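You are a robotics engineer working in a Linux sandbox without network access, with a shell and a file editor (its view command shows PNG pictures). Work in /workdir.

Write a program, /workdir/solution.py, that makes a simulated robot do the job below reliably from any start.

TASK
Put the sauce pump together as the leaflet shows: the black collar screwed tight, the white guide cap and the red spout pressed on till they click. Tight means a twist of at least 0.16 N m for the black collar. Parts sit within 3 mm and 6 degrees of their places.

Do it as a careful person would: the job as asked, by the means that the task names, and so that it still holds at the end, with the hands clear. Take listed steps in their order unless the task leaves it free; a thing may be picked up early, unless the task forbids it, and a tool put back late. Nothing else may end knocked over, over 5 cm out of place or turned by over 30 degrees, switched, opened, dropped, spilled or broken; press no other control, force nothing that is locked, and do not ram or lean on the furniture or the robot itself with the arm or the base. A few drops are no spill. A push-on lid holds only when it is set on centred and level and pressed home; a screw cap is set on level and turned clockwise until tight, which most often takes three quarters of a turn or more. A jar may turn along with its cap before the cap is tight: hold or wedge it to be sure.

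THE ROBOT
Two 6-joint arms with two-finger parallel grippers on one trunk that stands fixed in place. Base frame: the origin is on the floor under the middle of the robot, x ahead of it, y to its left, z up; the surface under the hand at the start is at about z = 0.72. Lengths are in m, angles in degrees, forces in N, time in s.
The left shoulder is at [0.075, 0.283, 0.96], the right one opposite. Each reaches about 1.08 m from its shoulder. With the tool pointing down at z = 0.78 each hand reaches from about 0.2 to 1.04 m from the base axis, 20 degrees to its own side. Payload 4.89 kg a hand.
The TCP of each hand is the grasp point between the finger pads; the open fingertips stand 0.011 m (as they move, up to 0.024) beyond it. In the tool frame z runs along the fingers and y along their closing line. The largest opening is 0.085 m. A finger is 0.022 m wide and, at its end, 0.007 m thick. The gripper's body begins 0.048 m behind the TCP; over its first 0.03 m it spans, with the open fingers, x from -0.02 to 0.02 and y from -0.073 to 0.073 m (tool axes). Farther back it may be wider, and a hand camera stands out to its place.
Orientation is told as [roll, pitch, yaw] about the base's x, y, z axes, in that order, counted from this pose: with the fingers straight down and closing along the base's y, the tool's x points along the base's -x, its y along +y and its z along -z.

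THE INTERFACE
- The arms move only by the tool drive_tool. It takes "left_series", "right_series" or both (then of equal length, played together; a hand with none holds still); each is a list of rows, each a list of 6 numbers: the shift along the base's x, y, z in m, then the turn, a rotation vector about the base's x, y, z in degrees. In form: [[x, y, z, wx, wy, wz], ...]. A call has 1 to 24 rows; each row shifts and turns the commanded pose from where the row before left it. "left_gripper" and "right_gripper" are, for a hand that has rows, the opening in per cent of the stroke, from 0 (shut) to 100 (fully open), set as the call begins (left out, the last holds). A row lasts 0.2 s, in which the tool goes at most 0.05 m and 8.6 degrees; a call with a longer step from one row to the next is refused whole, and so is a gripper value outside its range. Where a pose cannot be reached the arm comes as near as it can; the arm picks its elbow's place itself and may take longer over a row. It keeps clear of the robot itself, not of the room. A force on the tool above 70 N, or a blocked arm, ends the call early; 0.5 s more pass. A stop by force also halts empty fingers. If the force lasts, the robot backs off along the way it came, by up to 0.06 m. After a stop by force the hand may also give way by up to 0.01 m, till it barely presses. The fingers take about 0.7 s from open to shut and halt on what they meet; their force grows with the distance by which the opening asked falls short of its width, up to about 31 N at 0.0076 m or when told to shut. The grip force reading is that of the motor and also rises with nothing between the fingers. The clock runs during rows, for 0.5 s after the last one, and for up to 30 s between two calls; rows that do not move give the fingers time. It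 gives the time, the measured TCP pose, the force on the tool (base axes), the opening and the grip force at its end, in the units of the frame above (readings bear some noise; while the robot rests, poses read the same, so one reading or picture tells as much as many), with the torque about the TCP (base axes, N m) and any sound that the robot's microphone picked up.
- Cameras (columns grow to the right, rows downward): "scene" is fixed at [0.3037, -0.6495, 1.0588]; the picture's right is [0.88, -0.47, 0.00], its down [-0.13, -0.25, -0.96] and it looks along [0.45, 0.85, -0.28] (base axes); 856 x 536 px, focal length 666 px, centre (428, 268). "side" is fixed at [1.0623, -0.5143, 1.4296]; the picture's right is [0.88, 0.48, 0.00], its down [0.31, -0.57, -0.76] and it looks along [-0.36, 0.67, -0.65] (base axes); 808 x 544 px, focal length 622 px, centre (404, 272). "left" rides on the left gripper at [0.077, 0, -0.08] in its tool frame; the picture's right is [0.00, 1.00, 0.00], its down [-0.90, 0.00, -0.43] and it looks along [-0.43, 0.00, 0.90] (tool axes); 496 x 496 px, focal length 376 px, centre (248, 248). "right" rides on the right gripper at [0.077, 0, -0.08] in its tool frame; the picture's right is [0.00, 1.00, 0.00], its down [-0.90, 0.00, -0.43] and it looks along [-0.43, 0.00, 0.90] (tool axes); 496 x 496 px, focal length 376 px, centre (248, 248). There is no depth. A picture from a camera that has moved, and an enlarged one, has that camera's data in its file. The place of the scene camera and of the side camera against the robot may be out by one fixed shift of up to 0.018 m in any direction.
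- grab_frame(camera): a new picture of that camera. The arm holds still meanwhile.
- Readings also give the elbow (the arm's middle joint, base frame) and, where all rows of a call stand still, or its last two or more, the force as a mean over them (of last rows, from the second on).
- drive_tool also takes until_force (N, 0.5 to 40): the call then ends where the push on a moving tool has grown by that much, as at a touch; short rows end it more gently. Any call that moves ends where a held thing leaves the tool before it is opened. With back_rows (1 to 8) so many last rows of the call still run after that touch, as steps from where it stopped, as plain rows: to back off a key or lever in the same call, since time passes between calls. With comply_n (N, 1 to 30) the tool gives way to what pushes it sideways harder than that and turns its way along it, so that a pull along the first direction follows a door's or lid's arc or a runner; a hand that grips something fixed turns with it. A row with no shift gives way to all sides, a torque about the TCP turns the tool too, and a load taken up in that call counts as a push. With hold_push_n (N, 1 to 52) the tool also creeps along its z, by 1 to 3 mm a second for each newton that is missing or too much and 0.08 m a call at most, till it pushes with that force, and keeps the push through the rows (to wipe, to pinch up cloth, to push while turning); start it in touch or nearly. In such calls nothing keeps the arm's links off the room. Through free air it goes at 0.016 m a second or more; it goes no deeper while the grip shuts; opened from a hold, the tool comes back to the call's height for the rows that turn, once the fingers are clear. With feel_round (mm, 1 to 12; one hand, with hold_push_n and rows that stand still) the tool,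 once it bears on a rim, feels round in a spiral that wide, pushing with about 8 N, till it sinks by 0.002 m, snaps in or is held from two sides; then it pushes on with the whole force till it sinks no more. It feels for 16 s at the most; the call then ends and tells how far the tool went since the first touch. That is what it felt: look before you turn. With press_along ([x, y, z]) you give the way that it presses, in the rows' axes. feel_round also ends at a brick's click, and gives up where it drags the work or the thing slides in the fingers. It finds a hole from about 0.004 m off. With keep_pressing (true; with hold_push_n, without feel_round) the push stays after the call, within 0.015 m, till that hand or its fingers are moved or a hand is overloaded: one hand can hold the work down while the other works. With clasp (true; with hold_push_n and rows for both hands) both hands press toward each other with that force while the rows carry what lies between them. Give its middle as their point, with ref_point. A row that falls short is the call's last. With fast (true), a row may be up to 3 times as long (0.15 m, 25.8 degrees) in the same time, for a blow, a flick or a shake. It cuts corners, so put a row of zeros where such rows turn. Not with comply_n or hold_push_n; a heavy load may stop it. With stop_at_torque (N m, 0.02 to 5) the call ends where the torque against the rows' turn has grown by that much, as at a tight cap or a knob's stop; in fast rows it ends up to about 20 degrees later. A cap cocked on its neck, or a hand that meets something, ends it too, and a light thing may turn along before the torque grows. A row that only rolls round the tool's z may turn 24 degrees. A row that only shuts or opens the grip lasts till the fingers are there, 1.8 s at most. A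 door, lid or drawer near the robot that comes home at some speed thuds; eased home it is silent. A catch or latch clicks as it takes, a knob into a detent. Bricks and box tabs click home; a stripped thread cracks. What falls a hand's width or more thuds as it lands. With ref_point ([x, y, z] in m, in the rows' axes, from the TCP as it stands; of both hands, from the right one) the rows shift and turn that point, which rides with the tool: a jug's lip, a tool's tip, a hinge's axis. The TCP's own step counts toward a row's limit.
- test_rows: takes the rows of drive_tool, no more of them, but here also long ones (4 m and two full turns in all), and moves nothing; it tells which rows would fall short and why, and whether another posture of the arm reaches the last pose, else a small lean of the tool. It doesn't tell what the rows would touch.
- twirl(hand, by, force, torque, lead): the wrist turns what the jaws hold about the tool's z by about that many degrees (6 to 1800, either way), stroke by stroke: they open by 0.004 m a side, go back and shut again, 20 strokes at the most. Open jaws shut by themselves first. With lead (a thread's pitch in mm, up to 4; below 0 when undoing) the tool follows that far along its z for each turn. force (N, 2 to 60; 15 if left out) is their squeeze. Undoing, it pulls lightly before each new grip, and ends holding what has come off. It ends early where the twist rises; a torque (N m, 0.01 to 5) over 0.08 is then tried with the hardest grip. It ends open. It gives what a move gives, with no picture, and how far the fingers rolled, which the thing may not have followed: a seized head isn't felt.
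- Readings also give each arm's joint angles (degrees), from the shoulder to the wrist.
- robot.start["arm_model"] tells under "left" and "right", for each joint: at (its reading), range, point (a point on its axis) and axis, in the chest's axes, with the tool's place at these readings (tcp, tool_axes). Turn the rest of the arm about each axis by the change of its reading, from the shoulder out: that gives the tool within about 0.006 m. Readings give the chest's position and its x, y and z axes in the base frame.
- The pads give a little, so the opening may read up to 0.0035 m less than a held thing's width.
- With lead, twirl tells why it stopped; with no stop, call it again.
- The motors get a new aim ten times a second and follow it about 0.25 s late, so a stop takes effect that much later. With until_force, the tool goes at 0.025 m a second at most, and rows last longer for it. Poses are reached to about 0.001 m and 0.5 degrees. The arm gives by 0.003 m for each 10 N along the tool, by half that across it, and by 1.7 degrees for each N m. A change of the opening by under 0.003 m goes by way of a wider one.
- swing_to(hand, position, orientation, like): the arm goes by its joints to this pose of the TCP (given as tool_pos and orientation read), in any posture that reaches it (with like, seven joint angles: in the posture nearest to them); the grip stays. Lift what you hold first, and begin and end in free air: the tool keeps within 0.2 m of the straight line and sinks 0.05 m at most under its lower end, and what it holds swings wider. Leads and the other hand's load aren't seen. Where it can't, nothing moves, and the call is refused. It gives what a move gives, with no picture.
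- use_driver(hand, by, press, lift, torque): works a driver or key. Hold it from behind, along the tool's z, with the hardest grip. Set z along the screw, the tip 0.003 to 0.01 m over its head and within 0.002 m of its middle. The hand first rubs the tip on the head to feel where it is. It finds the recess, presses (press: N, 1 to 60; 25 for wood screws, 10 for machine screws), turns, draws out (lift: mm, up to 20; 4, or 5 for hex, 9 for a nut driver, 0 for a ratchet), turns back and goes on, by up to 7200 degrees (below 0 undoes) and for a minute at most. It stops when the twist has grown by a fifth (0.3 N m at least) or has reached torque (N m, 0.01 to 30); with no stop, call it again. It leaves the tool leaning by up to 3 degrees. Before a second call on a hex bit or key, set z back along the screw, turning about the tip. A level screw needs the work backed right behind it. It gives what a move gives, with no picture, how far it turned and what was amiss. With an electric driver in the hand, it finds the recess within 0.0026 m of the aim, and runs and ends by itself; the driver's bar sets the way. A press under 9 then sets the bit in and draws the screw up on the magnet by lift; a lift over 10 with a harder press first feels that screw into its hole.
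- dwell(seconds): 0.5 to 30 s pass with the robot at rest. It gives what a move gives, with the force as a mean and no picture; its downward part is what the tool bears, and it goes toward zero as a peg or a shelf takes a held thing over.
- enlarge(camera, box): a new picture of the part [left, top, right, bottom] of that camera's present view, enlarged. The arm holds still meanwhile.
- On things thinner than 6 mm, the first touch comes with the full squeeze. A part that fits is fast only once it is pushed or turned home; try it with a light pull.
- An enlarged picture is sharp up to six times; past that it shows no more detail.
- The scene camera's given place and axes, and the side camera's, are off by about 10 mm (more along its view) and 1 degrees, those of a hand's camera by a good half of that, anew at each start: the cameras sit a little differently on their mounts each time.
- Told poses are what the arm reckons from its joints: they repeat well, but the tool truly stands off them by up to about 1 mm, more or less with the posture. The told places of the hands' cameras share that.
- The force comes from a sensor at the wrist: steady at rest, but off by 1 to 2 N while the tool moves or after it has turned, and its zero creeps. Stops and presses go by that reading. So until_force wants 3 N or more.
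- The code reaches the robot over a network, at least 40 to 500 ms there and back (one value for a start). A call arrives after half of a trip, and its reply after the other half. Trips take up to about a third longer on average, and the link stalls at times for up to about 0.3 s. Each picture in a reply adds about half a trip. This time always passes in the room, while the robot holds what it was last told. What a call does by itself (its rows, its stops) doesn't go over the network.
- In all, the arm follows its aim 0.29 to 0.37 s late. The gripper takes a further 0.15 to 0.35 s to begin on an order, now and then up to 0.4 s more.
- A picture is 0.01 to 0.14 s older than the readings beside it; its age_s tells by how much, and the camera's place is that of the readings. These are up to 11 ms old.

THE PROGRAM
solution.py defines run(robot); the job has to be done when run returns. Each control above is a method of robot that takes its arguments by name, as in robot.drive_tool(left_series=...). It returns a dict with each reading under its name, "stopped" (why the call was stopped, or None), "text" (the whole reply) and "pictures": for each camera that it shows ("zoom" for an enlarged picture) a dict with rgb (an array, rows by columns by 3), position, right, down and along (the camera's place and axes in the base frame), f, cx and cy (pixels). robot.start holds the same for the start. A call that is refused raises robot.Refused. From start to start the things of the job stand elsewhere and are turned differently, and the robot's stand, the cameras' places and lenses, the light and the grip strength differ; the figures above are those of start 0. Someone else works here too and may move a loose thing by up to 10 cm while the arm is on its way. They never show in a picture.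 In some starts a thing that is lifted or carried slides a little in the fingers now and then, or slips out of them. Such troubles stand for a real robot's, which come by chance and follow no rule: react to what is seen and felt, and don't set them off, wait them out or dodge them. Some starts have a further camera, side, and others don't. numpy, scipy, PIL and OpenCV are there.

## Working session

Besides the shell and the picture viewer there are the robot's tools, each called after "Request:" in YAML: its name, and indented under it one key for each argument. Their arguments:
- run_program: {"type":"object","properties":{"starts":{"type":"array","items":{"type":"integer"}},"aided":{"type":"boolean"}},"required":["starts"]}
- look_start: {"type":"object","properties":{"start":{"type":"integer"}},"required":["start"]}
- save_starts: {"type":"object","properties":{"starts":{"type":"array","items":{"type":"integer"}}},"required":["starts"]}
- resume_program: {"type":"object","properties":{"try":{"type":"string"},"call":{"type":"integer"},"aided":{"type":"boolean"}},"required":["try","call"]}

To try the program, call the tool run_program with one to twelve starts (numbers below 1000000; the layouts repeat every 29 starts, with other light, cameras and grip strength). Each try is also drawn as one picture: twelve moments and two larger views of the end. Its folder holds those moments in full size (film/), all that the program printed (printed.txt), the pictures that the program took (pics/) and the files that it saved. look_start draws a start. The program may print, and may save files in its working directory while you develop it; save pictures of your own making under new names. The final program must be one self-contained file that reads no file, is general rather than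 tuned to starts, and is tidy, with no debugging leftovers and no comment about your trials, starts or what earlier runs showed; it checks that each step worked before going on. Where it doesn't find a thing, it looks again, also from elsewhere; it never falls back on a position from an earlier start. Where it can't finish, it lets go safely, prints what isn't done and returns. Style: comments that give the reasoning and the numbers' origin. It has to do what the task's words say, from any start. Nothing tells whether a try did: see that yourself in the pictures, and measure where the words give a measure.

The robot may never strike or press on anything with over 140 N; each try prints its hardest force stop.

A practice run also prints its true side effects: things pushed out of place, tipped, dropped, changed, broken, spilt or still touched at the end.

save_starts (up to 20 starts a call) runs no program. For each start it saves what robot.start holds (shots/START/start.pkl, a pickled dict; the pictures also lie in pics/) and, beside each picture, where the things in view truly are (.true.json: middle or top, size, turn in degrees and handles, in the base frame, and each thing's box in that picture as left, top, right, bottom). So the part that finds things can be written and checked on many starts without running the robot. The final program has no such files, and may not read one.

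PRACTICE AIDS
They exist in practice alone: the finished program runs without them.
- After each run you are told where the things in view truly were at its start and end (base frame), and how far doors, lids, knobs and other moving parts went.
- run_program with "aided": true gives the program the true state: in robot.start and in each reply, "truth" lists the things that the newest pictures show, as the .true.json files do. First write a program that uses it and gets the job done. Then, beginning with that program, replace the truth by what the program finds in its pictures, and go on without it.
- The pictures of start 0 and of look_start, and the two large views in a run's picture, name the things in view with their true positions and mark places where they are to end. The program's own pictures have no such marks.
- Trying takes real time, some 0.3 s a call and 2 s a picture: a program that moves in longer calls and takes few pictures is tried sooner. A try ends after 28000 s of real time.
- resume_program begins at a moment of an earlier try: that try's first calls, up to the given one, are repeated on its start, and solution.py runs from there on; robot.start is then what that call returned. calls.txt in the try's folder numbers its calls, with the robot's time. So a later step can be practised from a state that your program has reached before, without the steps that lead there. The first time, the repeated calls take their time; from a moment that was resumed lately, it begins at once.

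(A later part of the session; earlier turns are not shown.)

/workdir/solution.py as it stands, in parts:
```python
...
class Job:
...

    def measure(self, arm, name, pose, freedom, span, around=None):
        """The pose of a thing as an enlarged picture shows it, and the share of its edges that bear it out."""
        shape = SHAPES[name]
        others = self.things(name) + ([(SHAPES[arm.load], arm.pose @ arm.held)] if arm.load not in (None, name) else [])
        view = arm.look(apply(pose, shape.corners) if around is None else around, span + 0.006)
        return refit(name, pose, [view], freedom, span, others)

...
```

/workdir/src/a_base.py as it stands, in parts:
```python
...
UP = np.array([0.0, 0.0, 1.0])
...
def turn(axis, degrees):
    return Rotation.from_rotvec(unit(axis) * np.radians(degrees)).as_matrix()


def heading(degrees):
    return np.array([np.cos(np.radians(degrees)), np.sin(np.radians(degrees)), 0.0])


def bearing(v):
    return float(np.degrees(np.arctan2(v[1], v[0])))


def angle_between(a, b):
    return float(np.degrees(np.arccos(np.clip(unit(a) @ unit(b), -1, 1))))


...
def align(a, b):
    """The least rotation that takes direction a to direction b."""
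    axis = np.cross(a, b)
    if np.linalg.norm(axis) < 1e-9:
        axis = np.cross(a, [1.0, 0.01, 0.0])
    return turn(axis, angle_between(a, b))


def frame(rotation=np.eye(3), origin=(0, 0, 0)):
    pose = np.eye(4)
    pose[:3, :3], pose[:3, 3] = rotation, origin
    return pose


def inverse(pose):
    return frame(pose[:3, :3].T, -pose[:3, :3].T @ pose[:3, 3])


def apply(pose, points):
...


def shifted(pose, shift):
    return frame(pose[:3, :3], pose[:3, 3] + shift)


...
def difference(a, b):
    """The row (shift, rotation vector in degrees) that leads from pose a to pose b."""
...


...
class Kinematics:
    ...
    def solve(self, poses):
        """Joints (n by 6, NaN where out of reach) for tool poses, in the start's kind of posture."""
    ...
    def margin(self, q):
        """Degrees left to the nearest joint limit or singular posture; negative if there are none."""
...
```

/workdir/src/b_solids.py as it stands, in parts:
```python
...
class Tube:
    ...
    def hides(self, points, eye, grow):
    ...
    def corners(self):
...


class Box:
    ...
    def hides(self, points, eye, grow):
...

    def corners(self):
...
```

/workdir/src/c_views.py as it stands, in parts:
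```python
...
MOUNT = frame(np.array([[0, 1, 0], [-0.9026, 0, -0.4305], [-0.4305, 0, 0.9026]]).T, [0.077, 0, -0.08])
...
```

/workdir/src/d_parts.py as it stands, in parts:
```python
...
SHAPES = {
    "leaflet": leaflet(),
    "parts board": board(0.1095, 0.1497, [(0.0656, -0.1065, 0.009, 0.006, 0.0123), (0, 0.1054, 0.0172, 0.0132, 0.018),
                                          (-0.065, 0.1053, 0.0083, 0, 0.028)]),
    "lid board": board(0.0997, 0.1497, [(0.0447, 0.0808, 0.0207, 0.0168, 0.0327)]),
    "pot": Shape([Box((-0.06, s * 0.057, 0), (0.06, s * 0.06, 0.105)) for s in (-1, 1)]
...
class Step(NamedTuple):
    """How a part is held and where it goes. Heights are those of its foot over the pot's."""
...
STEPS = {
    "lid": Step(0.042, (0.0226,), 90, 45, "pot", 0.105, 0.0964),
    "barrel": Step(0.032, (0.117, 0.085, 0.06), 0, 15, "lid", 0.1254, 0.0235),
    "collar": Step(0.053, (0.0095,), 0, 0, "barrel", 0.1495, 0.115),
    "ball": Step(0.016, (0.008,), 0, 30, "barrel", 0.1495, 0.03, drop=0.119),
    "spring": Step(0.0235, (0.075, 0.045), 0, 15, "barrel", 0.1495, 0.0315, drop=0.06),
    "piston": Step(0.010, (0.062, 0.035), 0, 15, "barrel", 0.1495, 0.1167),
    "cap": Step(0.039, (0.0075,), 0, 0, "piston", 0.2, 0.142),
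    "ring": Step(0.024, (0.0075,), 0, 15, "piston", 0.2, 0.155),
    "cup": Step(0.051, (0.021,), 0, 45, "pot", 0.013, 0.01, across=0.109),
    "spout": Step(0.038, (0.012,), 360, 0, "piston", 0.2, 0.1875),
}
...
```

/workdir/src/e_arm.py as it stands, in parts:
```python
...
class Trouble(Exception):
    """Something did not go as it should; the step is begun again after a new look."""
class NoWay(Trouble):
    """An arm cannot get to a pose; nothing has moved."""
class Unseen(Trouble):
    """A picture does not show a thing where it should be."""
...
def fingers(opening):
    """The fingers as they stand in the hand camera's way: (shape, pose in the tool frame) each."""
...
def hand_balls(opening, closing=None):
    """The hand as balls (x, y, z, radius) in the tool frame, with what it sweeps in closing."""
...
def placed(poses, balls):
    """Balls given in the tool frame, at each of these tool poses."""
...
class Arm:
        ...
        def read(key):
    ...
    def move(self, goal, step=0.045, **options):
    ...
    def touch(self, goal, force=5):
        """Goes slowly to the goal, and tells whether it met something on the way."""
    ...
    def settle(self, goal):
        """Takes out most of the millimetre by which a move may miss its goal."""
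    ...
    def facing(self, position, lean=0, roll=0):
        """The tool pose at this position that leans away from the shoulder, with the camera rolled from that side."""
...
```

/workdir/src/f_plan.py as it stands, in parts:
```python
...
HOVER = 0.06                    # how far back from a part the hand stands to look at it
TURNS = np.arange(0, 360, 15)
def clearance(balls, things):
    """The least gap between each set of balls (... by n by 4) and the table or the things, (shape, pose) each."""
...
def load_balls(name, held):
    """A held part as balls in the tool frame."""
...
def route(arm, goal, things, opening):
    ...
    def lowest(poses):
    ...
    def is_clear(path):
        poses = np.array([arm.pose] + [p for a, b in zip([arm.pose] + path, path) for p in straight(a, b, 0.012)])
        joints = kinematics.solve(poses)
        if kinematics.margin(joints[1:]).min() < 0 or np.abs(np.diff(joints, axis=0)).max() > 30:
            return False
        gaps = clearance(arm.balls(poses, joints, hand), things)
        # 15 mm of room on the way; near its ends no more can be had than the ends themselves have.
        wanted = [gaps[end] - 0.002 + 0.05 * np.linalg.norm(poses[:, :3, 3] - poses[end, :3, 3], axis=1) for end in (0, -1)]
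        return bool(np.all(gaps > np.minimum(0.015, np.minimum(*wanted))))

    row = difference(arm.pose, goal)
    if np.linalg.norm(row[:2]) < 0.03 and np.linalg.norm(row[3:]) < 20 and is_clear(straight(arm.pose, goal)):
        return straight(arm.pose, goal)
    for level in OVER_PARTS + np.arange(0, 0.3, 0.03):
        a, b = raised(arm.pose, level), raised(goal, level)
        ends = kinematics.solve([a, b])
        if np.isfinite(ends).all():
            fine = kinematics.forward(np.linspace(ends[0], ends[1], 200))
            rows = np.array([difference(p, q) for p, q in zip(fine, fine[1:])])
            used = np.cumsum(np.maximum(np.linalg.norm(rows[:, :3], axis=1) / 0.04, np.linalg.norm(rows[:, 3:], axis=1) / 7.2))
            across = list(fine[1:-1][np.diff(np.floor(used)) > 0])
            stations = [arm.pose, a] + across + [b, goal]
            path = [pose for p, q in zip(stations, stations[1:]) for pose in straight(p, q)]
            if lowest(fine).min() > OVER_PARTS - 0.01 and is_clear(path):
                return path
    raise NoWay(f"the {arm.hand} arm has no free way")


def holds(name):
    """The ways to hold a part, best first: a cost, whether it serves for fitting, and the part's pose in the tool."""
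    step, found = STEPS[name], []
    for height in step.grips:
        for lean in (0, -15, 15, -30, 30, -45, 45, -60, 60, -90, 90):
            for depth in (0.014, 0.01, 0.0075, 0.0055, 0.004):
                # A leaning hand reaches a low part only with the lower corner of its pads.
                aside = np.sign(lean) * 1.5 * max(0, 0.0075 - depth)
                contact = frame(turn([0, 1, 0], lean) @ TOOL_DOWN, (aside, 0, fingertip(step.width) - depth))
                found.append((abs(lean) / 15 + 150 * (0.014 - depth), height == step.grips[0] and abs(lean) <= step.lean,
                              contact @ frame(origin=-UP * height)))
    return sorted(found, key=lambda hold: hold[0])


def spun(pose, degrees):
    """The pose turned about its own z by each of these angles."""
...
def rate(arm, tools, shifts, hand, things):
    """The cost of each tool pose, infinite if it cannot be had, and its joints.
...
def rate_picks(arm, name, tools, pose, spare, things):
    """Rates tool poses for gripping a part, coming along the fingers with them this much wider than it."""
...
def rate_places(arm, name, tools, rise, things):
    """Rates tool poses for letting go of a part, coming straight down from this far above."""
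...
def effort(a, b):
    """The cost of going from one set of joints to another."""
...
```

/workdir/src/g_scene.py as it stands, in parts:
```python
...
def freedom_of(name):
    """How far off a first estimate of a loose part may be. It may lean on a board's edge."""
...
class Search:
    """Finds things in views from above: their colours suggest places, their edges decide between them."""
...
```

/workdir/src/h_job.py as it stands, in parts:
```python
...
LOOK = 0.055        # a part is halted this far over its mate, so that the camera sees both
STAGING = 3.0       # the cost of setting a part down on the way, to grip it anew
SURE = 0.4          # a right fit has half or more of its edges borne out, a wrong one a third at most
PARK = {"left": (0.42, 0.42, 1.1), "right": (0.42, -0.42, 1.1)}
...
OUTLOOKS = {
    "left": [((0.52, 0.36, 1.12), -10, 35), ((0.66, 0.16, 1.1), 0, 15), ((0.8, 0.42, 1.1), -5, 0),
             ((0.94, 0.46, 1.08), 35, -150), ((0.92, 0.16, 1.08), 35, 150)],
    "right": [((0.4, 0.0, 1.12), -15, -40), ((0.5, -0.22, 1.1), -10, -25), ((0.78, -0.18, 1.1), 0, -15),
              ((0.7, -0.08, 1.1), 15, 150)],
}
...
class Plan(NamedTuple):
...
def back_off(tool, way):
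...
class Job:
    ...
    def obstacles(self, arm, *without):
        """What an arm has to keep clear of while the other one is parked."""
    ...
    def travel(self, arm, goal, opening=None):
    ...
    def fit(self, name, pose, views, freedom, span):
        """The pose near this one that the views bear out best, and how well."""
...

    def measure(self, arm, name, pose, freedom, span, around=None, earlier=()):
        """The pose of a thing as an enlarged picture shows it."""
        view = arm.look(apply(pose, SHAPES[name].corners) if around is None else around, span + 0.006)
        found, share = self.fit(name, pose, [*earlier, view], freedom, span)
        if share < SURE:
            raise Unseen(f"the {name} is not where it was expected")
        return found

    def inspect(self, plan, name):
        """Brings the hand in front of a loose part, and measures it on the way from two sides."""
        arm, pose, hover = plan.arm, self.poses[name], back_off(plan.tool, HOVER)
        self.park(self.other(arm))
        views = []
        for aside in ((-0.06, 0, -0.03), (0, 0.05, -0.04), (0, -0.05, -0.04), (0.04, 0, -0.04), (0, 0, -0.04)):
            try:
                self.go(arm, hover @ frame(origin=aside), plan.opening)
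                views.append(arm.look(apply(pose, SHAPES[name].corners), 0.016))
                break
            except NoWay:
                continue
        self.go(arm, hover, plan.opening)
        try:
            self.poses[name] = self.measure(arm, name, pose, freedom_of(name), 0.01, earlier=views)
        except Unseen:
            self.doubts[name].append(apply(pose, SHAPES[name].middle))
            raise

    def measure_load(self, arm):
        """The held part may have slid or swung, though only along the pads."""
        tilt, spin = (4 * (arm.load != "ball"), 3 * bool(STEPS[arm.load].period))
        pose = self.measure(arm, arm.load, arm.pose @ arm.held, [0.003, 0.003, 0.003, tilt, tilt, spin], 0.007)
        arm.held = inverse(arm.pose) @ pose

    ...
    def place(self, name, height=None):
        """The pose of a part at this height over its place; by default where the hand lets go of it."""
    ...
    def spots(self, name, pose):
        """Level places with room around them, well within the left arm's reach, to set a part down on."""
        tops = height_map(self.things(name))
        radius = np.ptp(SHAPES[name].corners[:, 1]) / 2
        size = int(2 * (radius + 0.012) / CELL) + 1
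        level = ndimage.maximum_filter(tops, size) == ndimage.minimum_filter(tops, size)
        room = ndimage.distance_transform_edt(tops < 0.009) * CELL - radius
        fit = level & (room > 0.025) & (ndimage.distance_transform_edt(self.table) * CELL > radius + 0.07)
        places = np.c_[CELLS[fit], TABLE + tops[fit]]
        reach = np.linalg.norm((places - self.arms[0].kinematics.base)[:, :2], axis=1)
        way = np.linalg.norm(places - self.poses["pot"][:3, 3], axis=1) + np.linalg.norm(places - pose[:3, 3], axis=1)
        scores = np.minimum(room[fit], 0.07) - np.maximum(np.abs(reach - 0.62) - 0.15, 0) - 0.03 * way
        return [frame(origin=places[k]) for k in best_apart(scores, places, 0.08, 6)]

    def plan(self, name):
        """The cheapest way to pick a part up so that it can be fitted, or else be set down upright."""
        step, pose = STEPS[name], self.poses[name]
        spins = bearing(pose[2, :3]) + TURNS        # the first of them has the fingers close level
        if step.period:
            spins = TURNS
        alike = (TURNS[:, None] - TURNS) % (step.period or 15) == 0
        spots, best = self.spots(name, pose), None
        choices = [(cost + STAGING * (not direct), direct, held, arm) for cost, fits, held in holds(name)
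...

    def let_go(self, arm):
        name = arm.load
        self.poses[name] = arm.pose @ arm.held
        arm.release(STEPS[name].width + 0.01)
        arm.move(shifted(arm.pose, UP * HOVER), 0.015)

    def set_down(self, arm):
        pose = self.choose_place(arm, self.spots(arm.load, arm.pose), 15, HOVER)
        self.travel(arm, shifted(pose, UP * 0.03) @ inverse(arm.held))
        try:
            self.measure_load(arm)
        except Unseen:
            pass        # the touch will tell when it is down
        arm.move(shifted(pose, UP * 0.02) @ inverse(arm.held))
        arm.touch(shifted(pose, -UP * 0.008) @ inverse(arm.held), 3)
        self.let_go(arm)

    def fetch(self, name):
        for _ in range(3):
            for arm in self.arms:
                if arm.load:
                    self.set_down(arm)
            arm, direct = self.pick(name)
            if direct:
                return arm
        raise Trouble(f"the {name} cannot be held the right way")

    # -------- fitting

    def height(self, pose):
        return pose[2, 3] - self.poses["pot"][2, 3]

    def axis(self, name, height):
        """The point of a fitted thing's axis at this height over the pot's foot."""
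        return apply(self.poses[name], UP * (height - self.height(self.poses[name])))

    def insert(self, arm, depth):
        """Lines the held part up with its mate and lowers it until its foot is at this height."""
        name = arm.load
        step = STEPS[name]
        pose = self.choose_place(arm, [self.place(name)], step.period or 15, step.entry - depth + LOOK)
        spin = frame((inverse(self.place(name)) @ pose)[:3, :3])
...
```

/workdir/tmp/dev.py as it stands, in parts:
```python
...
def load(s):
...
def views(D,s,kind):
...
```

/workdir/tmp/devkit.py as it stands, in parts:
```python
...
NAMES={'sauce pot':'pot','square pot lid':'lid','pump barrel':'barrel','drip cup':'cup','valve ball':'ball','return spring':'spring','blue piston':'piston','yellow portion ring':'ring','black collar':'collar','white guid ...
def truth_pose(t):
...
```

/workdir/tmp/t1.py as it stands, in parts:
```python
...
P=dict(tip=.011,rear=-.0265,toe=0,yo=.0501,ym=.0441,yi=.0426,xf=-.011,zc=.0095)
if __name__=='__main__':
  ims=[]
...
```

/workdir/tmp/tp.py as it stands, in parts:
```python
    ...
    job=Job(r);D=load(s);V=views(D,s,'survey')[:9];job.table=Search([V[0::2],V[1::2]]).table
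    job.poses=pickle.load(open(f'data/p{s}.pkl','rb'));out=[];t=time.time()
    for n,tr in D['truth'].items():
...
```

View /workdir/tmp/m1.png

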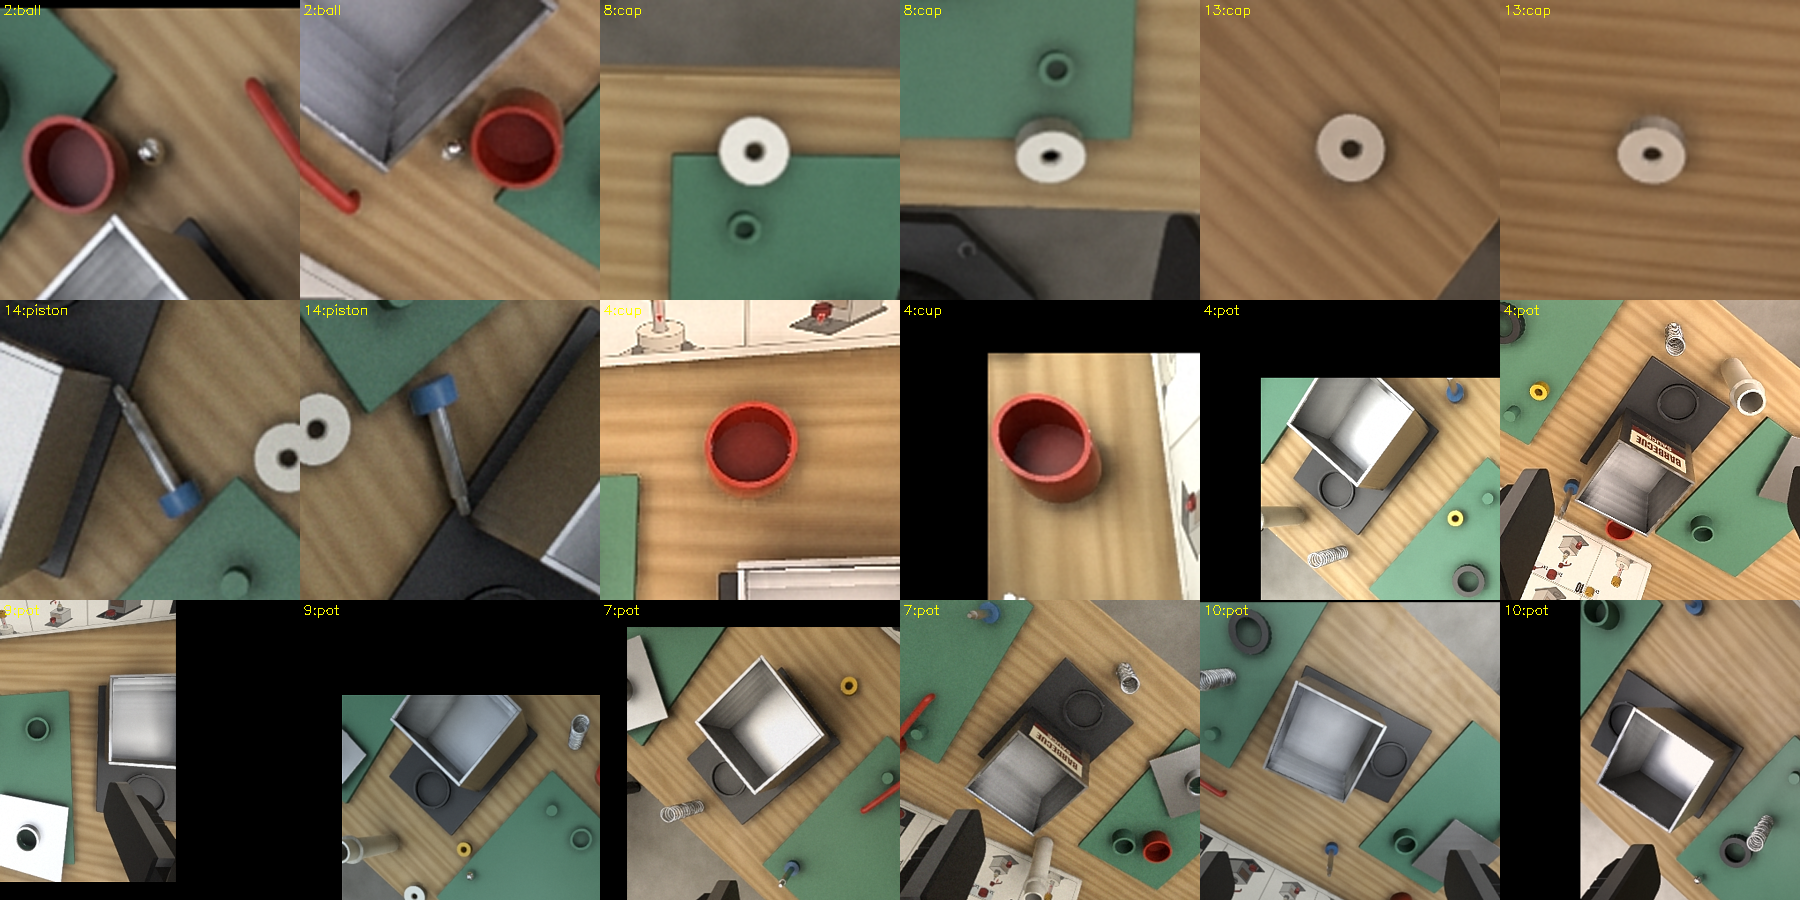

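```bash
cd /workdir && cat > tmp/t10.py <<'E'
exec(open('tmp/dev.py').read())
class R: pass
for s in (4,9):
    r=R();r.start=pickle.load(open(f'/workdir/shots/{s}/start.pkl','rb'));job=Job(r);D=load(s)
    pot=truth_pose(D['truth']['sauce pot']);print(s,pot[:3,3],[a.kinematics.base for a in job.arms],job.arms[0].kinematics.range.T)
    for arm in job.arms:
      for lean in (0,15):
        print(arm.hand,lean,[(h,int(arm.kinematics.solve(arm.facing(pot[:3,3]+UP*h,lean))[0,2].clip(-1,999)) if np.isfinite(arm.kinematics.solve(arm.facing(pot[:3,3]+UP*h,lean))).all() else None) for h in (.13,.15,.17,.19,.21,.23,.25,.28,.3)])
arm=job.arms[0]
for lean in (0,15,30,45,60):
    print(lean,[max(d for d in np.arange(.3,1.3,.005) if arm.kinematics.margin(arm.kinematics.solve(arm.facing((.075+d,.283,.72+h),lean)))[0]>3).round(3) for h in (.02,.08,.14,.2,.28)])
E
python3 tmp/t10.py 2>&1 | sed 's/np.float64//g'; python3 - <<'E'
import pickle,numpy as np
for s in range(20):
    t=pickle.load(open(f'/workdir/data/s{s}.pkl','rb'))['truth']['sauce pot'];a=np.radians(t['yaw']-90);c=np.array(t['centre'][:2])-.04*np.array([np.cos(a),np.sin(a)])
    print(s,'%.3f/%.3f'%(np.hypot(*(c-[.075,.283])),np.hypot(*(c-[.075,-.283]))),end='; ')
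E
```

```text
4 [0.87 0.08 0.72] [array([0.06, 0.42, 0.96]), array([ 0.06, -0.42,  0.96])] [[-170.  -95.    2.  -66. -170. -175.]
 [ 170.  112.  164.  273.  170.  175.]]
left 0 [(0.13, 35), (0.15, 33), (0.17, 31), (0.19, 28), (0.21, 25), (0.23, 21), (0.25, 16), (0.28, None), (0.3, None)]
left 15 [(0.13, 58), (0.15, 57), (0.17, 56), (0.19, 54), (0.21, 53), (0.23, 51), (0.25, 49), (0.28, 46), (0.3, 44)]
right 0 [(0.13, None), (0.15, None), (0.17, None), (0.19, None), (0.21, None), (0.23, None), (0.25, None), (0.28, None), (0.3, None)]
right 15 [(0.13, 28), (0.15, 27), (0.17, 25), (0.19, 22), (0.21, 19), (0.23, 14), (0.25, 7), (0.28, None), (0.3, None)]
9 [0.89 0.03 0.72] [array([0.06, 0.42, 0.96]), array([ 0.06, -0.42,  0.96])] [[-170.  -95.    2.  -66. -170. -175.]
 [ 170.  112.  164.  273.  170.  175.]]
left 0 [(0.13, 11), (0.15, 4), (0.17, None), (0.19, None), (0.21, None), (0.23, None), (0.25, None), (0.28, None), (0.3, None)]
left 15 [(0.13, 47), (0.15, 46), (0.17, 45), (0.19, 43), (0.21, 41), (0.23, 39), (0.25, 37), (0.28, 33), (0.3, 30)]
right 0 [(0.13, None), (0.15, None), (0.17, None), (0.19, None), (0.21, None), (0.23, None), (0.25, None), (0.28, None), (0.3, None)]
right 15 [(0.13, 35), (0.15, 34), (0.17, 33), (0.19, 31), (0.21, 28), (0.23, 26), (0.25, 22), (0.28, 15), (0.3, 4)]
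0 [(0.895), (0.89), (0.885), (0.87), (0.845)]
15 [(0.955), (0.955), (0.95), (0.94), (0.915)]
30 [(1.0), (1.005), (1.0), (0.995), (0.98)]
45 [(1.03), (1.035), (1.04), (1.035), (1.025)]
60 [(1.035), (1.05), (1.055), (1.055), (1.055)]
0 0.718/0.845; 1 0.793/0.812; 2 0.685/0.767; 3 0.798/0.950; 4 0.821/0.877; 5 0.776/0.846; 6 0.695/0.782; 7 0.764/0.797; 8 0.735/0.869; 9 0.848/0.869; 10 0.631/0.733; 11 0.829/0.942; 12 0.791/0.860; 13 0.701/0.828; 14 0.700/0.776; 15 0.730/0.790; 16 0.745/0.804; 17 0.771/0.893; 18 0.720/0.779; 19 0.563/0.694; 
```

```bash
cd /workdir && python3 - <<'E'
p='src/f_plan.py';s=open(p).read()
s=s.replace("for depth in (0.014, 0.01, 0.0075, 0.0055, 0.004):","for depth in (0.014, 0.01, 0.0075, 0.0055, 0.004) + (0.0025,) * (abs(lean) >= 30):")
open(p,'w').write(s)
p='src/d_parts.py';s=open(p).read()
s=s.replace('Step(0.039, (0.0075,), 0, 0, "piston"','Step(0.039, (0.0075,), 0, 15, "piston"').replace('Step(0.038, (0.012,), 360, 0, "piston"','Step(0.038, (0.012,), 360, 15, "piston"')
open(p,'w').write(s)
E
cat > tmp/t11.py <<'E'
exec(open('tmp/dev.py').read())
class R: pass
def mk(s,upto):
    r=R();r.start=pickle.load(open(f'/workdir/shots/{s}/start.pkl','rb'));job=Job(r);D=load(s);V=views(D,s,'survey')[:9];job.table=Search([V[0::2],V[1::2]]).table
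    job.poses=pickle.load(open(f'data/p{s}.pkl','rb'))
    for n,tr in D['truth'].items():
        if NAMES.get(n) in SHAPES and (tr['tilt']==0 or NAMES[n]=='ball'): job.poses[NAMES[n]]=truth_pose(tr)
    for n in list(STEPS)[:list(STEPS).index(upto)]: job.poses[n]=job.place(n,STEPS[n].home)
    return job
if __name__=='__main__':
  for s,name,upto in((4,'cup','cup'),(4,'cup','lid'),(13,'cap','cap'),(14,'piston','piston'),(2,'ball','ball')):
    job=mk(s,upto);pose=job.poses[name];print(s,name,upto)
    for arm in job.arms:
        res={}
        for cost,fits,held in holds(name):
            lean=int(round(np.degrees(np.arctan2(held[0,2],-held[2,2]))))
            tools=spun(pose,bearing(pose[2,:3])+TURNS)@inverse(held)
            a=np.isfinite(rate_picks(arm,name,tools,pose,.008,[])[0]).sum();b=np.isfinite(rate_picks(arm,name,tools,pose,.008,job.obstacles(arm,name))[0]).sum()
            c=np.isfinite(rate_picks(arm,name,tools,pose,.008,job.obstacles(arm,name,'leaflet'))[0]).sum()
            res[lean]=np.maximum(res.get(lean,0),[a,c,b])
        print(' ',arm.hand,{k:tuple(map(int,v)) for k,v in sorted(res.items()) if v[0]})
E
python3 tmp/t11.py
```

```text
4 cup cup
  left {-45: (6, 0, 0), -30: (4, 0, 0), 30: (3, 0, 0), 45: (5, 0, 0), 60: (4, 0, 0)}
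  right {-45: (4, 1, 0), 45: (2, 1, 0), 60: (3, 1, 0)}
4 cup lid
  left {-45: (6, 0, 0), -30: (4, 0, 0), 30: (3, 0, 0), 45: (5, 0, 0), 60: (4, 0, 0)}
  right {-45: (4, 1, 0), 45: (2, 1, 0), 60: (3, 0, 0)}
13 cap cap
  left {}
  right {-45: (8, 6, 6), -30: (8, 8, 8), 30: (7, 7, 7), 45: (7, 7, 7), 60: (3, 2, 2)}
14 piston piston
  left {-90: (4, 1, 1), -60: (1, 0, 0), 60: (1, 0, 0), 90: (4, 1, 1)}
  right {-90: (5, 2, 2), 90: (2, 2, 2)}
2 ball ball
  left {}
  right {}
```

```bash
cd /workdir && python3 - <<'E'
p='src/h_job.py';s=open(p).read()

old=s[s.index("    def inspect("):s.index("    def measure_load(")]
new='''    def inspect(self, name):
        """Measures a loose part from close by and from two sides, which tells its height and its tilt."""
        pose, views = self.poses[name], []
        middle, way = apply(pose, SHAPES[name].middle), 0.17 + SHAPES[name].extent
        arm = min(self.arms, key=lambda arm: np.linalg.norm(arm.kinematics.base - middle) - 0.25 * (arm.hand == "left"))
        for _ in range(2):
            # Every tool pose that has the part in the middle of the picture, a little over the fingers.
            tools = np.array([arm.facing(middle, lean, roll) @ frame(origin=-apply(MOUNT, (0, -0.1 * way, way)))
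                              for lean in range(-15, 61, 15) for roll in range(0, 360, 30)])
            costs, joints = rate(arm, tools, np.tile(-0.02 * UP, (len(tools), 1, 1)), hand_balls(0.085), self.obstacles(arm))
            costs += effort(arm.joints, joints)
            for k in np.flatnonzero(np.isfinite(costs)):
                eye, marks = apply(tools[k], MOUNT[:3, 3]), apply(pose, SHAPES[name].corners[::5]) + 0.002 * UP
                hidden = np.any([shape.hides(apply(inverse(at), marks), apply(inverse(at), eye)) for shape, at in self.things(name)], 0)
                apart = min([angle_between(eye - middle, view.eye - middle) for view in views] + [30])
                costs[k] += 5 * hidden.mean() + abs(angle_between(eye - middle, UP) - 28) / 20 + (30 - apart) / 8
            for k in np.argsort(costs)[:min(4, np.isfinite(costs).sum())]:
                try:
                    self.travel(arm, tools[k], 0.085)
                    views.append(arm.look(apply(pose, SHAPES[name].corners), 0.016))
                    break
                except NoWay:
                    continue
        found, share = self.fit(name, pose, views, freedom_of(name), 0.01)
        if share < SURE:
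            self.doubts[name].append(middle)
            raise Unseen(f"the {name} is not where it was expected")
        self.poses[name] = found

'''
s=s.replace(old,new)
s=s.replace("def measure(self, arm, name, pose, freedom, span, around=None, earlier=()):","def measure(self, arm, name, pose, freedom, span, around=None):").replace("[*earlier, view]","[view]")

old=s[s.index("    def plan("):s.index("    def let_go(")]
new='''    def plan(self, name, staging=STAGING, without=()):
        """The cheapest way to pick a part up so that it can be fitted, or else be set down, upright if that can be."""
        step, pose = STEPS[name], self.poses[name]
        spins = TURNS + (0 if step.period else bearing(pose[2, :3]))        # the first has the fingers close level
        alike = (TURNS[:, None] - TURNS) % (step.period or 15) == 0
        spots, best = self.spots(name, pose), None
        aims = {"fit": 0, "stand": staging, **({"lay": staging + 8} if pose[2, 2] < 0.7 and name in LYING else {})}
        choices = [(cost + extra, aim, held, arm) for cost, fits, held in holds(name) for aim, extra in aims.items()
                   if fits or aim != "fit" for arm in self.arms]
        things = {arm: self.obstacles(arm, name, *without) for arm in self.arms}
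        for cost, aim, held, arm in sorted(choices, key=lambda choice: choice[0]):
            if best and cost >= best.cost - 0.5:
                break
            tools = spun(pose, spins) @ inverse(held)
            narrow, joints = rate_picks(arm, name, tools, pose, 0.008, things[arm])
            if not np.isfinite(narrow).any():
                continue
            wide = rate_picks(arm, name, tools, pose, 0.016, things[arm])[0]
            total = cost + np.minimum(wide, narrow + 1.5) + effort(arm.joints, joints)
            for target in {"fit": [self.place(name)], "stand": spots, "lay": []}[aim]:
                rise = step.entry - step.home - step.drop + LOOK if aim == "fit" else HOVER
                places, ends = rate_places(arm, name, spun(target, spins) @ inverse(held), rise, things[arm])
                onward = np.where(alike | (aim != "fit"), places + effort(joints[:, None], ends), np.inf).min(1)
                if np.isfinite(total + onward).any():
                    break
            total += 0 if aim == "lay" else onward
            k = np.argmin(total)
            if total[k] < (best.cost if best else np.inf):
                best = Plan(total[k], arm, tools[k], step.width + (0.016 if wide[k] < narrow[k] + 1.5 else 0.008), aim == "fit")
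        return best

    def choose_place(self, arm, targets, period, rise):
        """Of these poses for the held part, turned about the vertical by any multiple of the period, the handiest."""
        things = self.obstacles(arm)
        for target in targets:
            poses = np.array([frame(turn(UP, angle) @ target[:3, :3], target[:3, 3]) for angle in range(0, 360, period)])
            costs, joints = rate_places(arm, arm.load, poses @ inverse(arm.held), rise, things)
            if rise == HOVER:       # on the table, the part itself needs room too
                costs[clearance(placed(poses, load_balls(arm.load, np.eye(4))) + (0, 0, 0.007, 0), things) < 0] = np.inf
            if np.isfinite(costs).any():
                return poses[np.argmin(costs + effort(arm.joints, joints))]
        raise Trouble(f"the {arm.hand} hand cannot put the {arm.load} down")

    # -------- handling

    def make_room(self, name):
        """Sets aside a loose part that keeps the hands from this one."""
        def distance(other):
            return np.linalg.norm(self.poses[other][:3, 3] - self.poses[name][:3, 3])

        for other in sorted(set(STEPS) & set(self.poses) - {name, *self.fitted}, key=distance):
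            if distance(other) < 0.2 and self.plan(name, without=[other]):
                self.inspect(other)
                plan = self.plan(other, staging=0)
                if plan:
                    self.pick(other, plan)
                    return self.set_down(plan.arm)
        self.doubts[name].append(apply(self.poses[name], SHAPES[name].middle))
        raise Trouble(f"no hand can get at the {name}")

    def pick(self, name, plan):
        arm, width = plan.arm, STEPS[name].width
        held = inverse(plan.tool) @ self.poses[name]
        self.travel(arm, back_off(plan.tool, HOVER), plan.opening)
        # A last look from here takes out the arm's own error, and tells if the part has been moved meanwhile.
        before = self.poses[name]
        after = self.measure(arm, name, before, [0.002, 0.002, 0.001, 0.5, 0.5, 0.5], 0.005)
        self.poses[name] = shifted(before, apply(after, SHAPES[name].middle) - apply(before, SHAPES[name].middle))
        tool = self.poses[name] @ inverse(held)
        arm.move(back_off(tool, 0.045))
        if arm.touch(tool):
            arm.move(back_off(arm.pose, HOVER))
            raise Trouble(f"the fingers met something on their way to the {name}")
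        arm.settle(tool)
        arm.open_to(width - 0.008)      # 7.6 mm short of the width gives the full squeeze
        if abs(arm.opening - width) > 0.004:
            arm.open_to(plan.opening)
            arm.move(back_off(arm.pose, HOVER))
            raise Trouble(f"the fingers missed the {name}")
        arm.load, arm.held = name, inverse(arm.pose) @ self.poses.pop(name)
        on_axis = apply(arm.held, UP * apply(inverse(arm.held), (0, 0, 0.01))[2])
        arm.held[1, 3] -= on_axis[1]    # the fingers centre what they close on
        self.doubts[name] = []
        arm.move(shifted(arm.pose, UP * 0.02), 0.007)

'''
s=s.replace(old,new)

old=s[s.index("    def set_down("):s.index("    # -------- fitting")]
new='''    def set_down(self, arm):
        name, now = arm.load, arm.pose @ arm.held
        targets = self.spots(name, now)
        if name in LYING and now[2, 2] < 0.7:
            level = align(now[:3, 2], now[:3, 2] * [1, 1, 0]) @ now[:3, :3]
            targets += [frame(level, spot[:3, 3] + UP * LYING[name] - level @ SHAPES[name].middle) for spot in targets]
        pose = self.choose_place(arm, targets, 15, HOVER)
        self.travel(arm, shifted(pose, UP * 0.03) @ inverse(arm.held))
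        try:
            self.measure_load(arm)
        except Unseen:
            pass        # the touch will tell when it is down
        arm.move(shifted(pose, UP * 0.02) @ inverse(arm.held))
        arm.touch(shifted(pose, -UP * 0.008) @ inverse(arm.held), 3)
        self.let_go(arm)

    def fetch(self, name):
        """Gets a part into a hand in a grip that serves for fitting it; returns that arm."""
        for moves in range(4):
            for arm in self.arms:
                if arm.load:
                    self.set_down(arm)
            if name not in self.poses:
                raise Trouble(f"the {name} is nowhere to be seen")
            self.inspect(name)
            plan = self.plan(name, STAGING * (1 + 3 * moves))
            if not plan:
                self.make_room(name)
                continue
            self.pick(name, plan)
            if plan.direct:
                return plan.arm
        raise Trouble(f"the {name} cannot be held the right way")

'''
s=s.replace(old,new).replace("np.minimum(room[fit], 0.07)","np.minimum(room[fit], 0.1)")
open(p,'w').write(s)
E
cat > tmp/tp.py <<'E'
exec(open('tmp/dev.py').read())
class R: pass
def fake(s):
    r=R();r.start=pickle.load(open(f'/workdir/shots/{s}/start.pkl','rb'))
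    job=Job(r);D=load(s);V=views(D,s,'survey')[:9];job.table=Search([V[0::2],V[1::2]]).table
    job.poses=pickle.load(open(f'data/p{s}.pkl','rb'));job.out=[]
    for n,tr in D['truth'].items():
        if NAMES.get(n)=='ball': job.poses['ball']=frame(origin=np.array(tr['centre'])-UP*.008)
        elif NAMES.get(n) in SHAPES and tr['tilt']==0: job.poses[NAMES[n]]=truth_pose(tr)
        elif NAMES.get(n) in SHAPES and tr['tilt']<45:
            n=NAMES[n];best=None;c=np.array(tr['centre'])
            for a in range(0,360,15):
                Rm=turn(heading(a),tr['tilt'])@turn(UP,tr['yaw']-(90 if n=='spout' else 0));p=frame(Rm,c-Rm@SHAPES[n].middle)
                g=clearance(np.c_[apply(p,SHAPES[n].corners),np.zeros(len(SHAPES[n].corners))],[(SHAPES[b],job.poses[b]) for b in('parts board','lid board','pot')])
                if best is None or g>best[0]: best=(g,p)
            job.poses[n]=best[1]
    for arm in job.arms:
        def follow(poses,opening=None,arm=arm,**k):
            arm.pose=poses[-1];arm.joints=arm.kinematics.solve(arm.pose)[0];arm.opening=opening or arm.opening;job.rows+=len(poses)
            if not np.isfinite(arm.joints).all(): job.out.append('UNREACHABLE');arm.joints=arm.kinematics.home
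            return False
        def open_to(o,arm=arm): arm.opening=o if arm.opening<o else o+.008
        def look(*a,arm=arm):
            v=R();v.eye=apply(arm.pose,MOUNT[:3,3]);return v
        arm.follow,arm.open_to,arm.look=follow,open_to,look
        arm.touch=lambda g,f=5,arm=arm:arm.move(g)
    job.fit=lambda name,pose,views,*a:(pose,1 if views else 0);job.rows=0
    def pick(name,plan,pick=job.pick):
        job.out.append('%s%s%.0f/%.0f '%('' if name==job.cur else name+'>',plan.arm.hand[0],angle_between(-plan.tool[:3,2],job.poses[name][:3,2]),plan.cost));pick(name,plan)
    job.pick=pick
    def set_down(arm,f=job.set_down):
        n=arm.load;f(arm);p=job.poses[n];job.poses[n]=shifted(p,UP*.008)
    job.set_down=set_down
    return job
if __name__=='__main__':
  for s in map(int,sys.argv[1:]):
    job=fake(s);t=time.time()
    P,job.poses=job.poses,{}
    for arm in job.arms:
        for o in OUTLOOKS[arm.hand]:
            try: job.travel(arm,arm.facing(*o))
            except Trouble as e: job.out.append(f'outlook {o} {e}')
    job.poses=P
    if hasattr(job,'draw_pot_near'):
        job.drag=lambda arm,tool,shift:(job.out.append('DRAG%s '%(shift[:2]*1e3).round()),job.poses.__setitem__('pot',shifted(job.poses['pot'],shift)))
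        job.draw_pot_near()
    for n in STEPS:
        job.out.append(n[:4]+':');job.cur=n;st=STEPS[n]
        try:
            arm=job.fetch(n);job.insert(arm,st.home+st.drop+.003*(not st.drop));job.let_go(arm);pose=job.poses[n]
        except Trouble as e:
            job.out.append('FAIL(%s)'%e);pose=job.place(n,st.home)
            for arm in job.arms: arm.load=None;arm.follow([arm.facing(PARK[arm.hand])])
        job.poses[n]=shifted(pose,-UP*(job.height(pose)-st.home));job.fitted.append(n)
    print(s,''.join(job.out),job.rows,'%.0fs'%(time.time()-t),flush=True)
E
export OMP_NUM_THREADS=1 OPENBLAS_NUM_THREADS=1; python3 tmp/tp.py 0 1 2 3 4 5 6 7 8 9 > tmp/o0.txt 2>&1 & python3 tmp/tp.py 10 11 12 13 14 15 16 17 18 19 > tmp/o1.txt 2>&1; wait; cat tmp/o0.txt tmp/o1.txt
```

```text
0 lid:l0/1 barr:l0/1 coll:r0/4 l0/1 ball:r15/3 spri:l0/1 pist:l0/0 cap:l0/2 ring:r15/5 cup:l0/1 spou:l0/2  1326 13s
1 lid:l0/1 barr:l30/5 l15/2 coll:l15/6 l0/1 ball:l0/2 spri:l0/1 pist:l0/1 cap:l0/2 ring:l0/2 cup:l15/2 spou:FAIL(the spout is not where it was expected) 929 23s
2 lid:l0/1 barr:l30/6 l0/1 coll:l0/1 ball:l15/5 spri:r90/11 l0/0 pist:l0/0 cap:l0/2 ring:l0/1 cup:l0/1 spou:l0/1  1120 24s
3 lid:l0/1 barr:l0/1 coll:r45/8 l0/1 ball:l0/1 spri:l15/2 pist:l0/0 cap:r0/5 l0/2 ring:l0/2 cup:l0/0 spou:l0/1  1229 20s
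4 lid:l0/1 barr:l15/2 coll:l0/2 ball:l0/2 spri:l15/2 pist:l15/2 cap:r0/5 l15/3 ring:l15/3 cup:FAIL(the cup is not where it was expected)spou:l15/3  982 16s
5 lid:l0/1 barr:l30/6 l0/1 coll:l0/1 ball:l0/2 spri:l0/0 pist:l0/0 cap:l0/2 ring:l0/2 cup:l0/1 spou:l15/4  984 16s
6 lid:l0/1 barr:l30/5 l0/1 coll:l0/1 ball:l0/2 spri:l0/0 pist:l0/0 cap:l0/2 ring:l0/1 cup:l0/0 spou:l0/1  942 10s
7 lid:l0/1 barr:l30/6 l0/1 coll:l0/1 ball:l0/2 spri:l0/0 pist:l0/0 cap:r15/3 ring:r15/3 cup:l30/3 FAIL(the left arm has no free way)spou:l0/2  1098 15s
8 lid:l0/1 barr:l0/1 coll:l0/1 ball:l0/1 spri:l0/2 pist:l15/1 cap:l15/3 ring:l0/2 cup:l0/0 spou:r0/4 l0/1  1094 11s
9 lid:l15/2 barr:l15/2 coll:l0/4 l0/13 l0/22 l0/31 FAIL(the collar cannot be held the right way)ball:l15/3 spri:l15/3 pist:l15/1 cap:l15/3 ring:l15/3 cup:l45/4 FAIL(the left arm has no free way)spou:r0/4 l15/3  1179 20s
10 lid:l0/2 barr:l0/1 coll:l0/1 ball:l0/1 spri:l0/0 pist:l15/1 cap:l0/2 ring:l0/1 cup:l45/4 FAIL(the left arm has no free way)spou:l0/1  898 13s
11 lid:l0/1 barr:l15/2 coll:l0/1 ball:l0/2 spri:r0/3 l15/2 pist:l15/1 cap:r0/5 l15/3 ring:r15/6 l15/3 cup:l0/0 spou:l15/3  1364 20s
12 lid:l15/2 barr:l15/3 coll:l0/1 ball:l0/2 spri:l0/0 pist:l0/0 cap:l0/2 ring:l0/2 cup:l0/0 spou:l0/1  955 14s
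13 lid:l0/1 barr:l15/3 coll:l0/1 ball:l0/2 spri:l0/0 pist:l0/1 cap:FAIL(the cap is not where it was expected)ring:l0/1 cup:l0/0 spou:l15/3  931 15s
14 lid:l0/1 barr:l0/1 coll:l0/1 ball:l0/2 spri:r90/11 l0/0 pist:l90/18 FAIL(the left arm has no free way)cap:l0/2 ring:l0/2 cup:l0/3 spou:l0/1  1029 24s
15 lid:l0/1 barr:l15/4 coll:r0/2 ball:l0/2 spri:l0/0 pist:l0/0 cap:l0/2 ring:l0/2 cup:l0/0 spou:l0/2  986 11s
16 lid:l0/2 barr:l0/1 coll:l0/1 ball:l15/3 spri:l0/1 pist:l0/0 cap:l0/2 ring:l0/2 cup:l45/7 l0/2 spou:l0/1  974 17s
17 lid:l0/1 barr:l15/4 coll:r0/4 l0/1 ball:l0/2 spri:l0/0 pist:l0/0 cap:l15/3 ring:l0/1 cup:l0/1 spou:l0/2  1058 11s
18 lid:l0/1 barr:l45/7 l0/1 coll:l0/1 ball:l0/1 spri:l0/0 pist:l0/0 cap:l0/2 ring:l15/3 cup:l15/2 spou:l0/1  956 13s
19 lid:l0/1 barr:l15/2 coll:l0/1 ball:l0/1 spri:l0/0 pist:l0/0 cap:l0/2 ring:l15/3 cup:r0/1 spou:r0/2  1005 11s
```

```bash
cd /workdir && cat > tmp/t12.py <<'E'
src=open('tmp/tp.py').read()
pre,post=src.split("if __name__=='__main__':")
exec(pre)
code=open('src/f_plan.py').read()
code=code.replace("""            return False
        gaps =""","""            LOG.append('kin margin %.0f jump %.0f'%(kinematics.margin(joints[1:]).min(),np.nanmax(np.abs(np.diff(joints, axis=0)))));return False
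        gaps =""").replace("""        return bool(np.all(gaps >""","""        d=gaps-np.minimum(0.015, np.minimum(*wanted));k=np.argmin(d);LOG.append('gap %.4f at %d/%d ends %.4f %.4f'%(gaps[k],k,len(gaps),gaps[0],gaps[-1]))
        return bool(np.all(gaps >""").replace("    row = difference(arm.pose, goal)","    LOG.clear();row = difference(arm.pose, goal)").replace("    raise NoWay(","    print('NOWAY',arm.load,arm.joints,kinematics.solve(goal),arm.pose[:3,3],goal[:3,3],LOG[:4],len(LOG))\n    raise NoWay(").replace("            if lowest(fine).min() >","            LOG.append('low %.3f'%lowest(fine).min())\n            if lowest(fine).min() >")
LOG=[];exec(code)
exec("if 1:"+post)
E
export OMP_NUM_THREADS=1 OPENBLAS_NUM_THREADS=1; python3 tmp/t12.py 1 7 13 > tmp/o0.txt 2>&1 & python3 tmp/t12.py 10 14 4 > tmp/o1.txt 2>&1; wait; cat tmp/o0.txt tmp/o1.txt | cut -c1-330
```

```text
NOWAY None [ 11.03  42.08  85.21 135.37  77.32 -57.1 ] [[ 12.53  16.02 120.76 151.23  85.92 -75.43]] [0.74 0.1  0.82] [0.56 0.15 0.87] ['low 0.870', 'gap 0.0108 at 3/31 ends 0.0124 0.1227', 'low 0.900', 'gap 0.0104 at 2/35 ends 0.0124 0.1227'] 20
NOWAY None [ 11.03  42.08  85.21 135.37  77.32 -57.1 ] [[  17.14   34.9    81.58  101.77   92.91 -100.96]] [0.74 0.1  0.82] [0.63 0.12 0.87] ['low 0.866', 'gap 0.0108 at 3/27 ends 0.0124 0.0924', 'low 0.896', 'gap 0.0104 at 2/31 ends 0.0124 0.0924'] 20
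NOWAY None [ 11.03  42.08  85.21 135.37  77.32 -57.1 ] [[  12.53   16.18  120.41  151.04   85.92 -105.43]] [0.74 0.1  0.82] [0.56 0.15 0.87] ['low 0.870', 'gap 0.0108 at 3/33 ends 0.0124 0.1230', 'low 0.900', 'gap 0.0104 at 2/37 ends 0.0124 0.1230'] 20
NOWAY None [ 11.03  42.08  85.21 135.37  77.32 -57.1 ] [[  17.22   35.19   81.18  101.65   92.89 -130.88]] [0.74 0.1  0.82] [0.63 0.12 0.87] ['low 0.866', 'gap 0.0108 at 3/24 ends 0.0124 0.0936', 'low 0.896', 'gap 0.0104 at 2/28 ends 0.0124 0.0936'] 20
NOWAY None [ 11.03  42.08  85.21 135.37  77.32 -57.1 ] [[ 12.53  16.02 120.76 151.23  85.92 -75.43]] [0.74 0.1  0.82] [0.56 0.15 0.87] ['low 0.870', 'gap 0.0108 at 3/31 ends 0.0124 0.1227', 'low 0.900', 'gap 0.0104 at 2/35 ends 0.0124 0.1227'] 20
NOWAY None [ 11.03  42.08  85.21 135.37  77.32 -57.1 ] [[  17.14   34.9    81.58  101.77   92.91 -100.96]] [0.74 0.1  0.82] [0.63 0.12 0.87] ['low 0.866', 'gap 0.0108 at 3/27 ends 0.0124 0.0924', 'low 0.896', 'gap 0.0104 at 2/31 ends 0.0124 0.0924'] 20
NOWAY None [ 11.03  42.08  85.21 135.37  77.32 -57.1 ] [[  12.53   16.18  120.41  151.04   85.92 -105.43]] [0.74 0.1  0.82] [0.56 0.15 0.87] ['low 0.870', 'gap 0.0108 at 3/33 ends 0.0124 0.1230', 'low 0.900', 'gap 0.0104 at 2/37 ends 0.0124 0.1230'] 20
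NOWAY None [ 11.03  42.08  85.21 135.37  77.32 -57.1 ] [[  17.22   35.19   81.18  101.65   92.89 -130.88]] [0.74 0.1  0.82] [0.63 0.12 0.87] ['low 0.866', 'gap 0.0108 at 3/24 ends 0.0124 0.0936', 'low 0.896', 'gap 0.0104 at 2/28 ends 0.0124 0.0936'] 20
1 lid:l0/1 barr:l30/5 l15/2 coll:l15/6 l0/1 ball:l0/2 spri:l0/1 pist:l0/1 cap:l0/2 ring:l0/2 cup:l15/2 spou:FAIL(the spout is not where it was expected) 929 20s
NOWAY cup [ -2.94  73.98  33.   121.68  63.55 -59.49] [[  2.41  42.48  85.38 125.2   60.1  -95.31]] [1.01 0.23 0.78] [0.74 0.14 0.82] ['low 0.870', 'gap 0.0137 at 47/50 ends 0.0127 0.0157', 'low 0.900', 'gap 0.0138 at 55/58 ends 0.0127 0.0157'] 20
7 lid:l0/1 barr:l30/6 l0/1 coll:l0/1 ball:l0/2 spri:l0/0 pist:l0/0 cap:r15/3 ring:r15/3 cup:l30/3 FAIL(the left arm has no free way)spou:l0/2  1098 15s
13 lid:l0/1 barr:l15/3 coll:l0/1 ball:l0/2 spri:l0/0 pist:l0/1 cap:FAIL(the cap is not where it was expected)ring:l0/1 cup:l0/0 spou:l15/3  931 11s
NOWAY cup [ -0.95  80.67  32.38 153.36  68.03 156.2 ] [[ -9.05  41.5   96.61 139.04  45.01  91.34]] [1.07 0.21 0.77] [0.75 0.22 0.82] ['low 0.860', 'gap 0.0139 at 50/53 ends 0.0200 0.0155', 'low 0.892', 'gap 0.0136 at 58/61 ends 0.0200 0.0155'] 20
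10 lid:l0/2 barr:l0/1 coll:l0/1 ball:l0/1 spri:l0/0 pist:l15/1 cap:l0/2 ring:l0/1 cup:l45/4 FAIL(the left arm has no free way)spou:l0/1  898 12s
NOWAY piston [25.66 63.15 45.7  97.22 99.61 55.54] [[ 18.97  35.51  98.35 122.65 100.02  48.7 ]] [ 0.74 -0.01  0.77] [0.58 0.14 0.78] ['low 0.870', 'gap 0.0030 at 7/48 ends 0.0045 0.0225', 'low 0.900', 'gap 0.0026 at 7/56 ends 0.0045 0.0225'] 20
14 lid:l0/1 barr:l0/1 coll:l0/1 ball:l0/2 spri:r90/11 l0/0 pist:l90/18 FAIL(the left arm has no free way)cap:l0/2 ring:l0/2 cup:l0/3 spou:l0/1  1029 22s
4 lid:l0/1 barr:l15/2 coll:l0/2 ball:l0/2 spri:l15/2 pist:l15/2 cap:r0/5 l15/3 ring:l15/3 cup:FAIL(the cup is not where it was expected)spou:l15/3  982 15s
```

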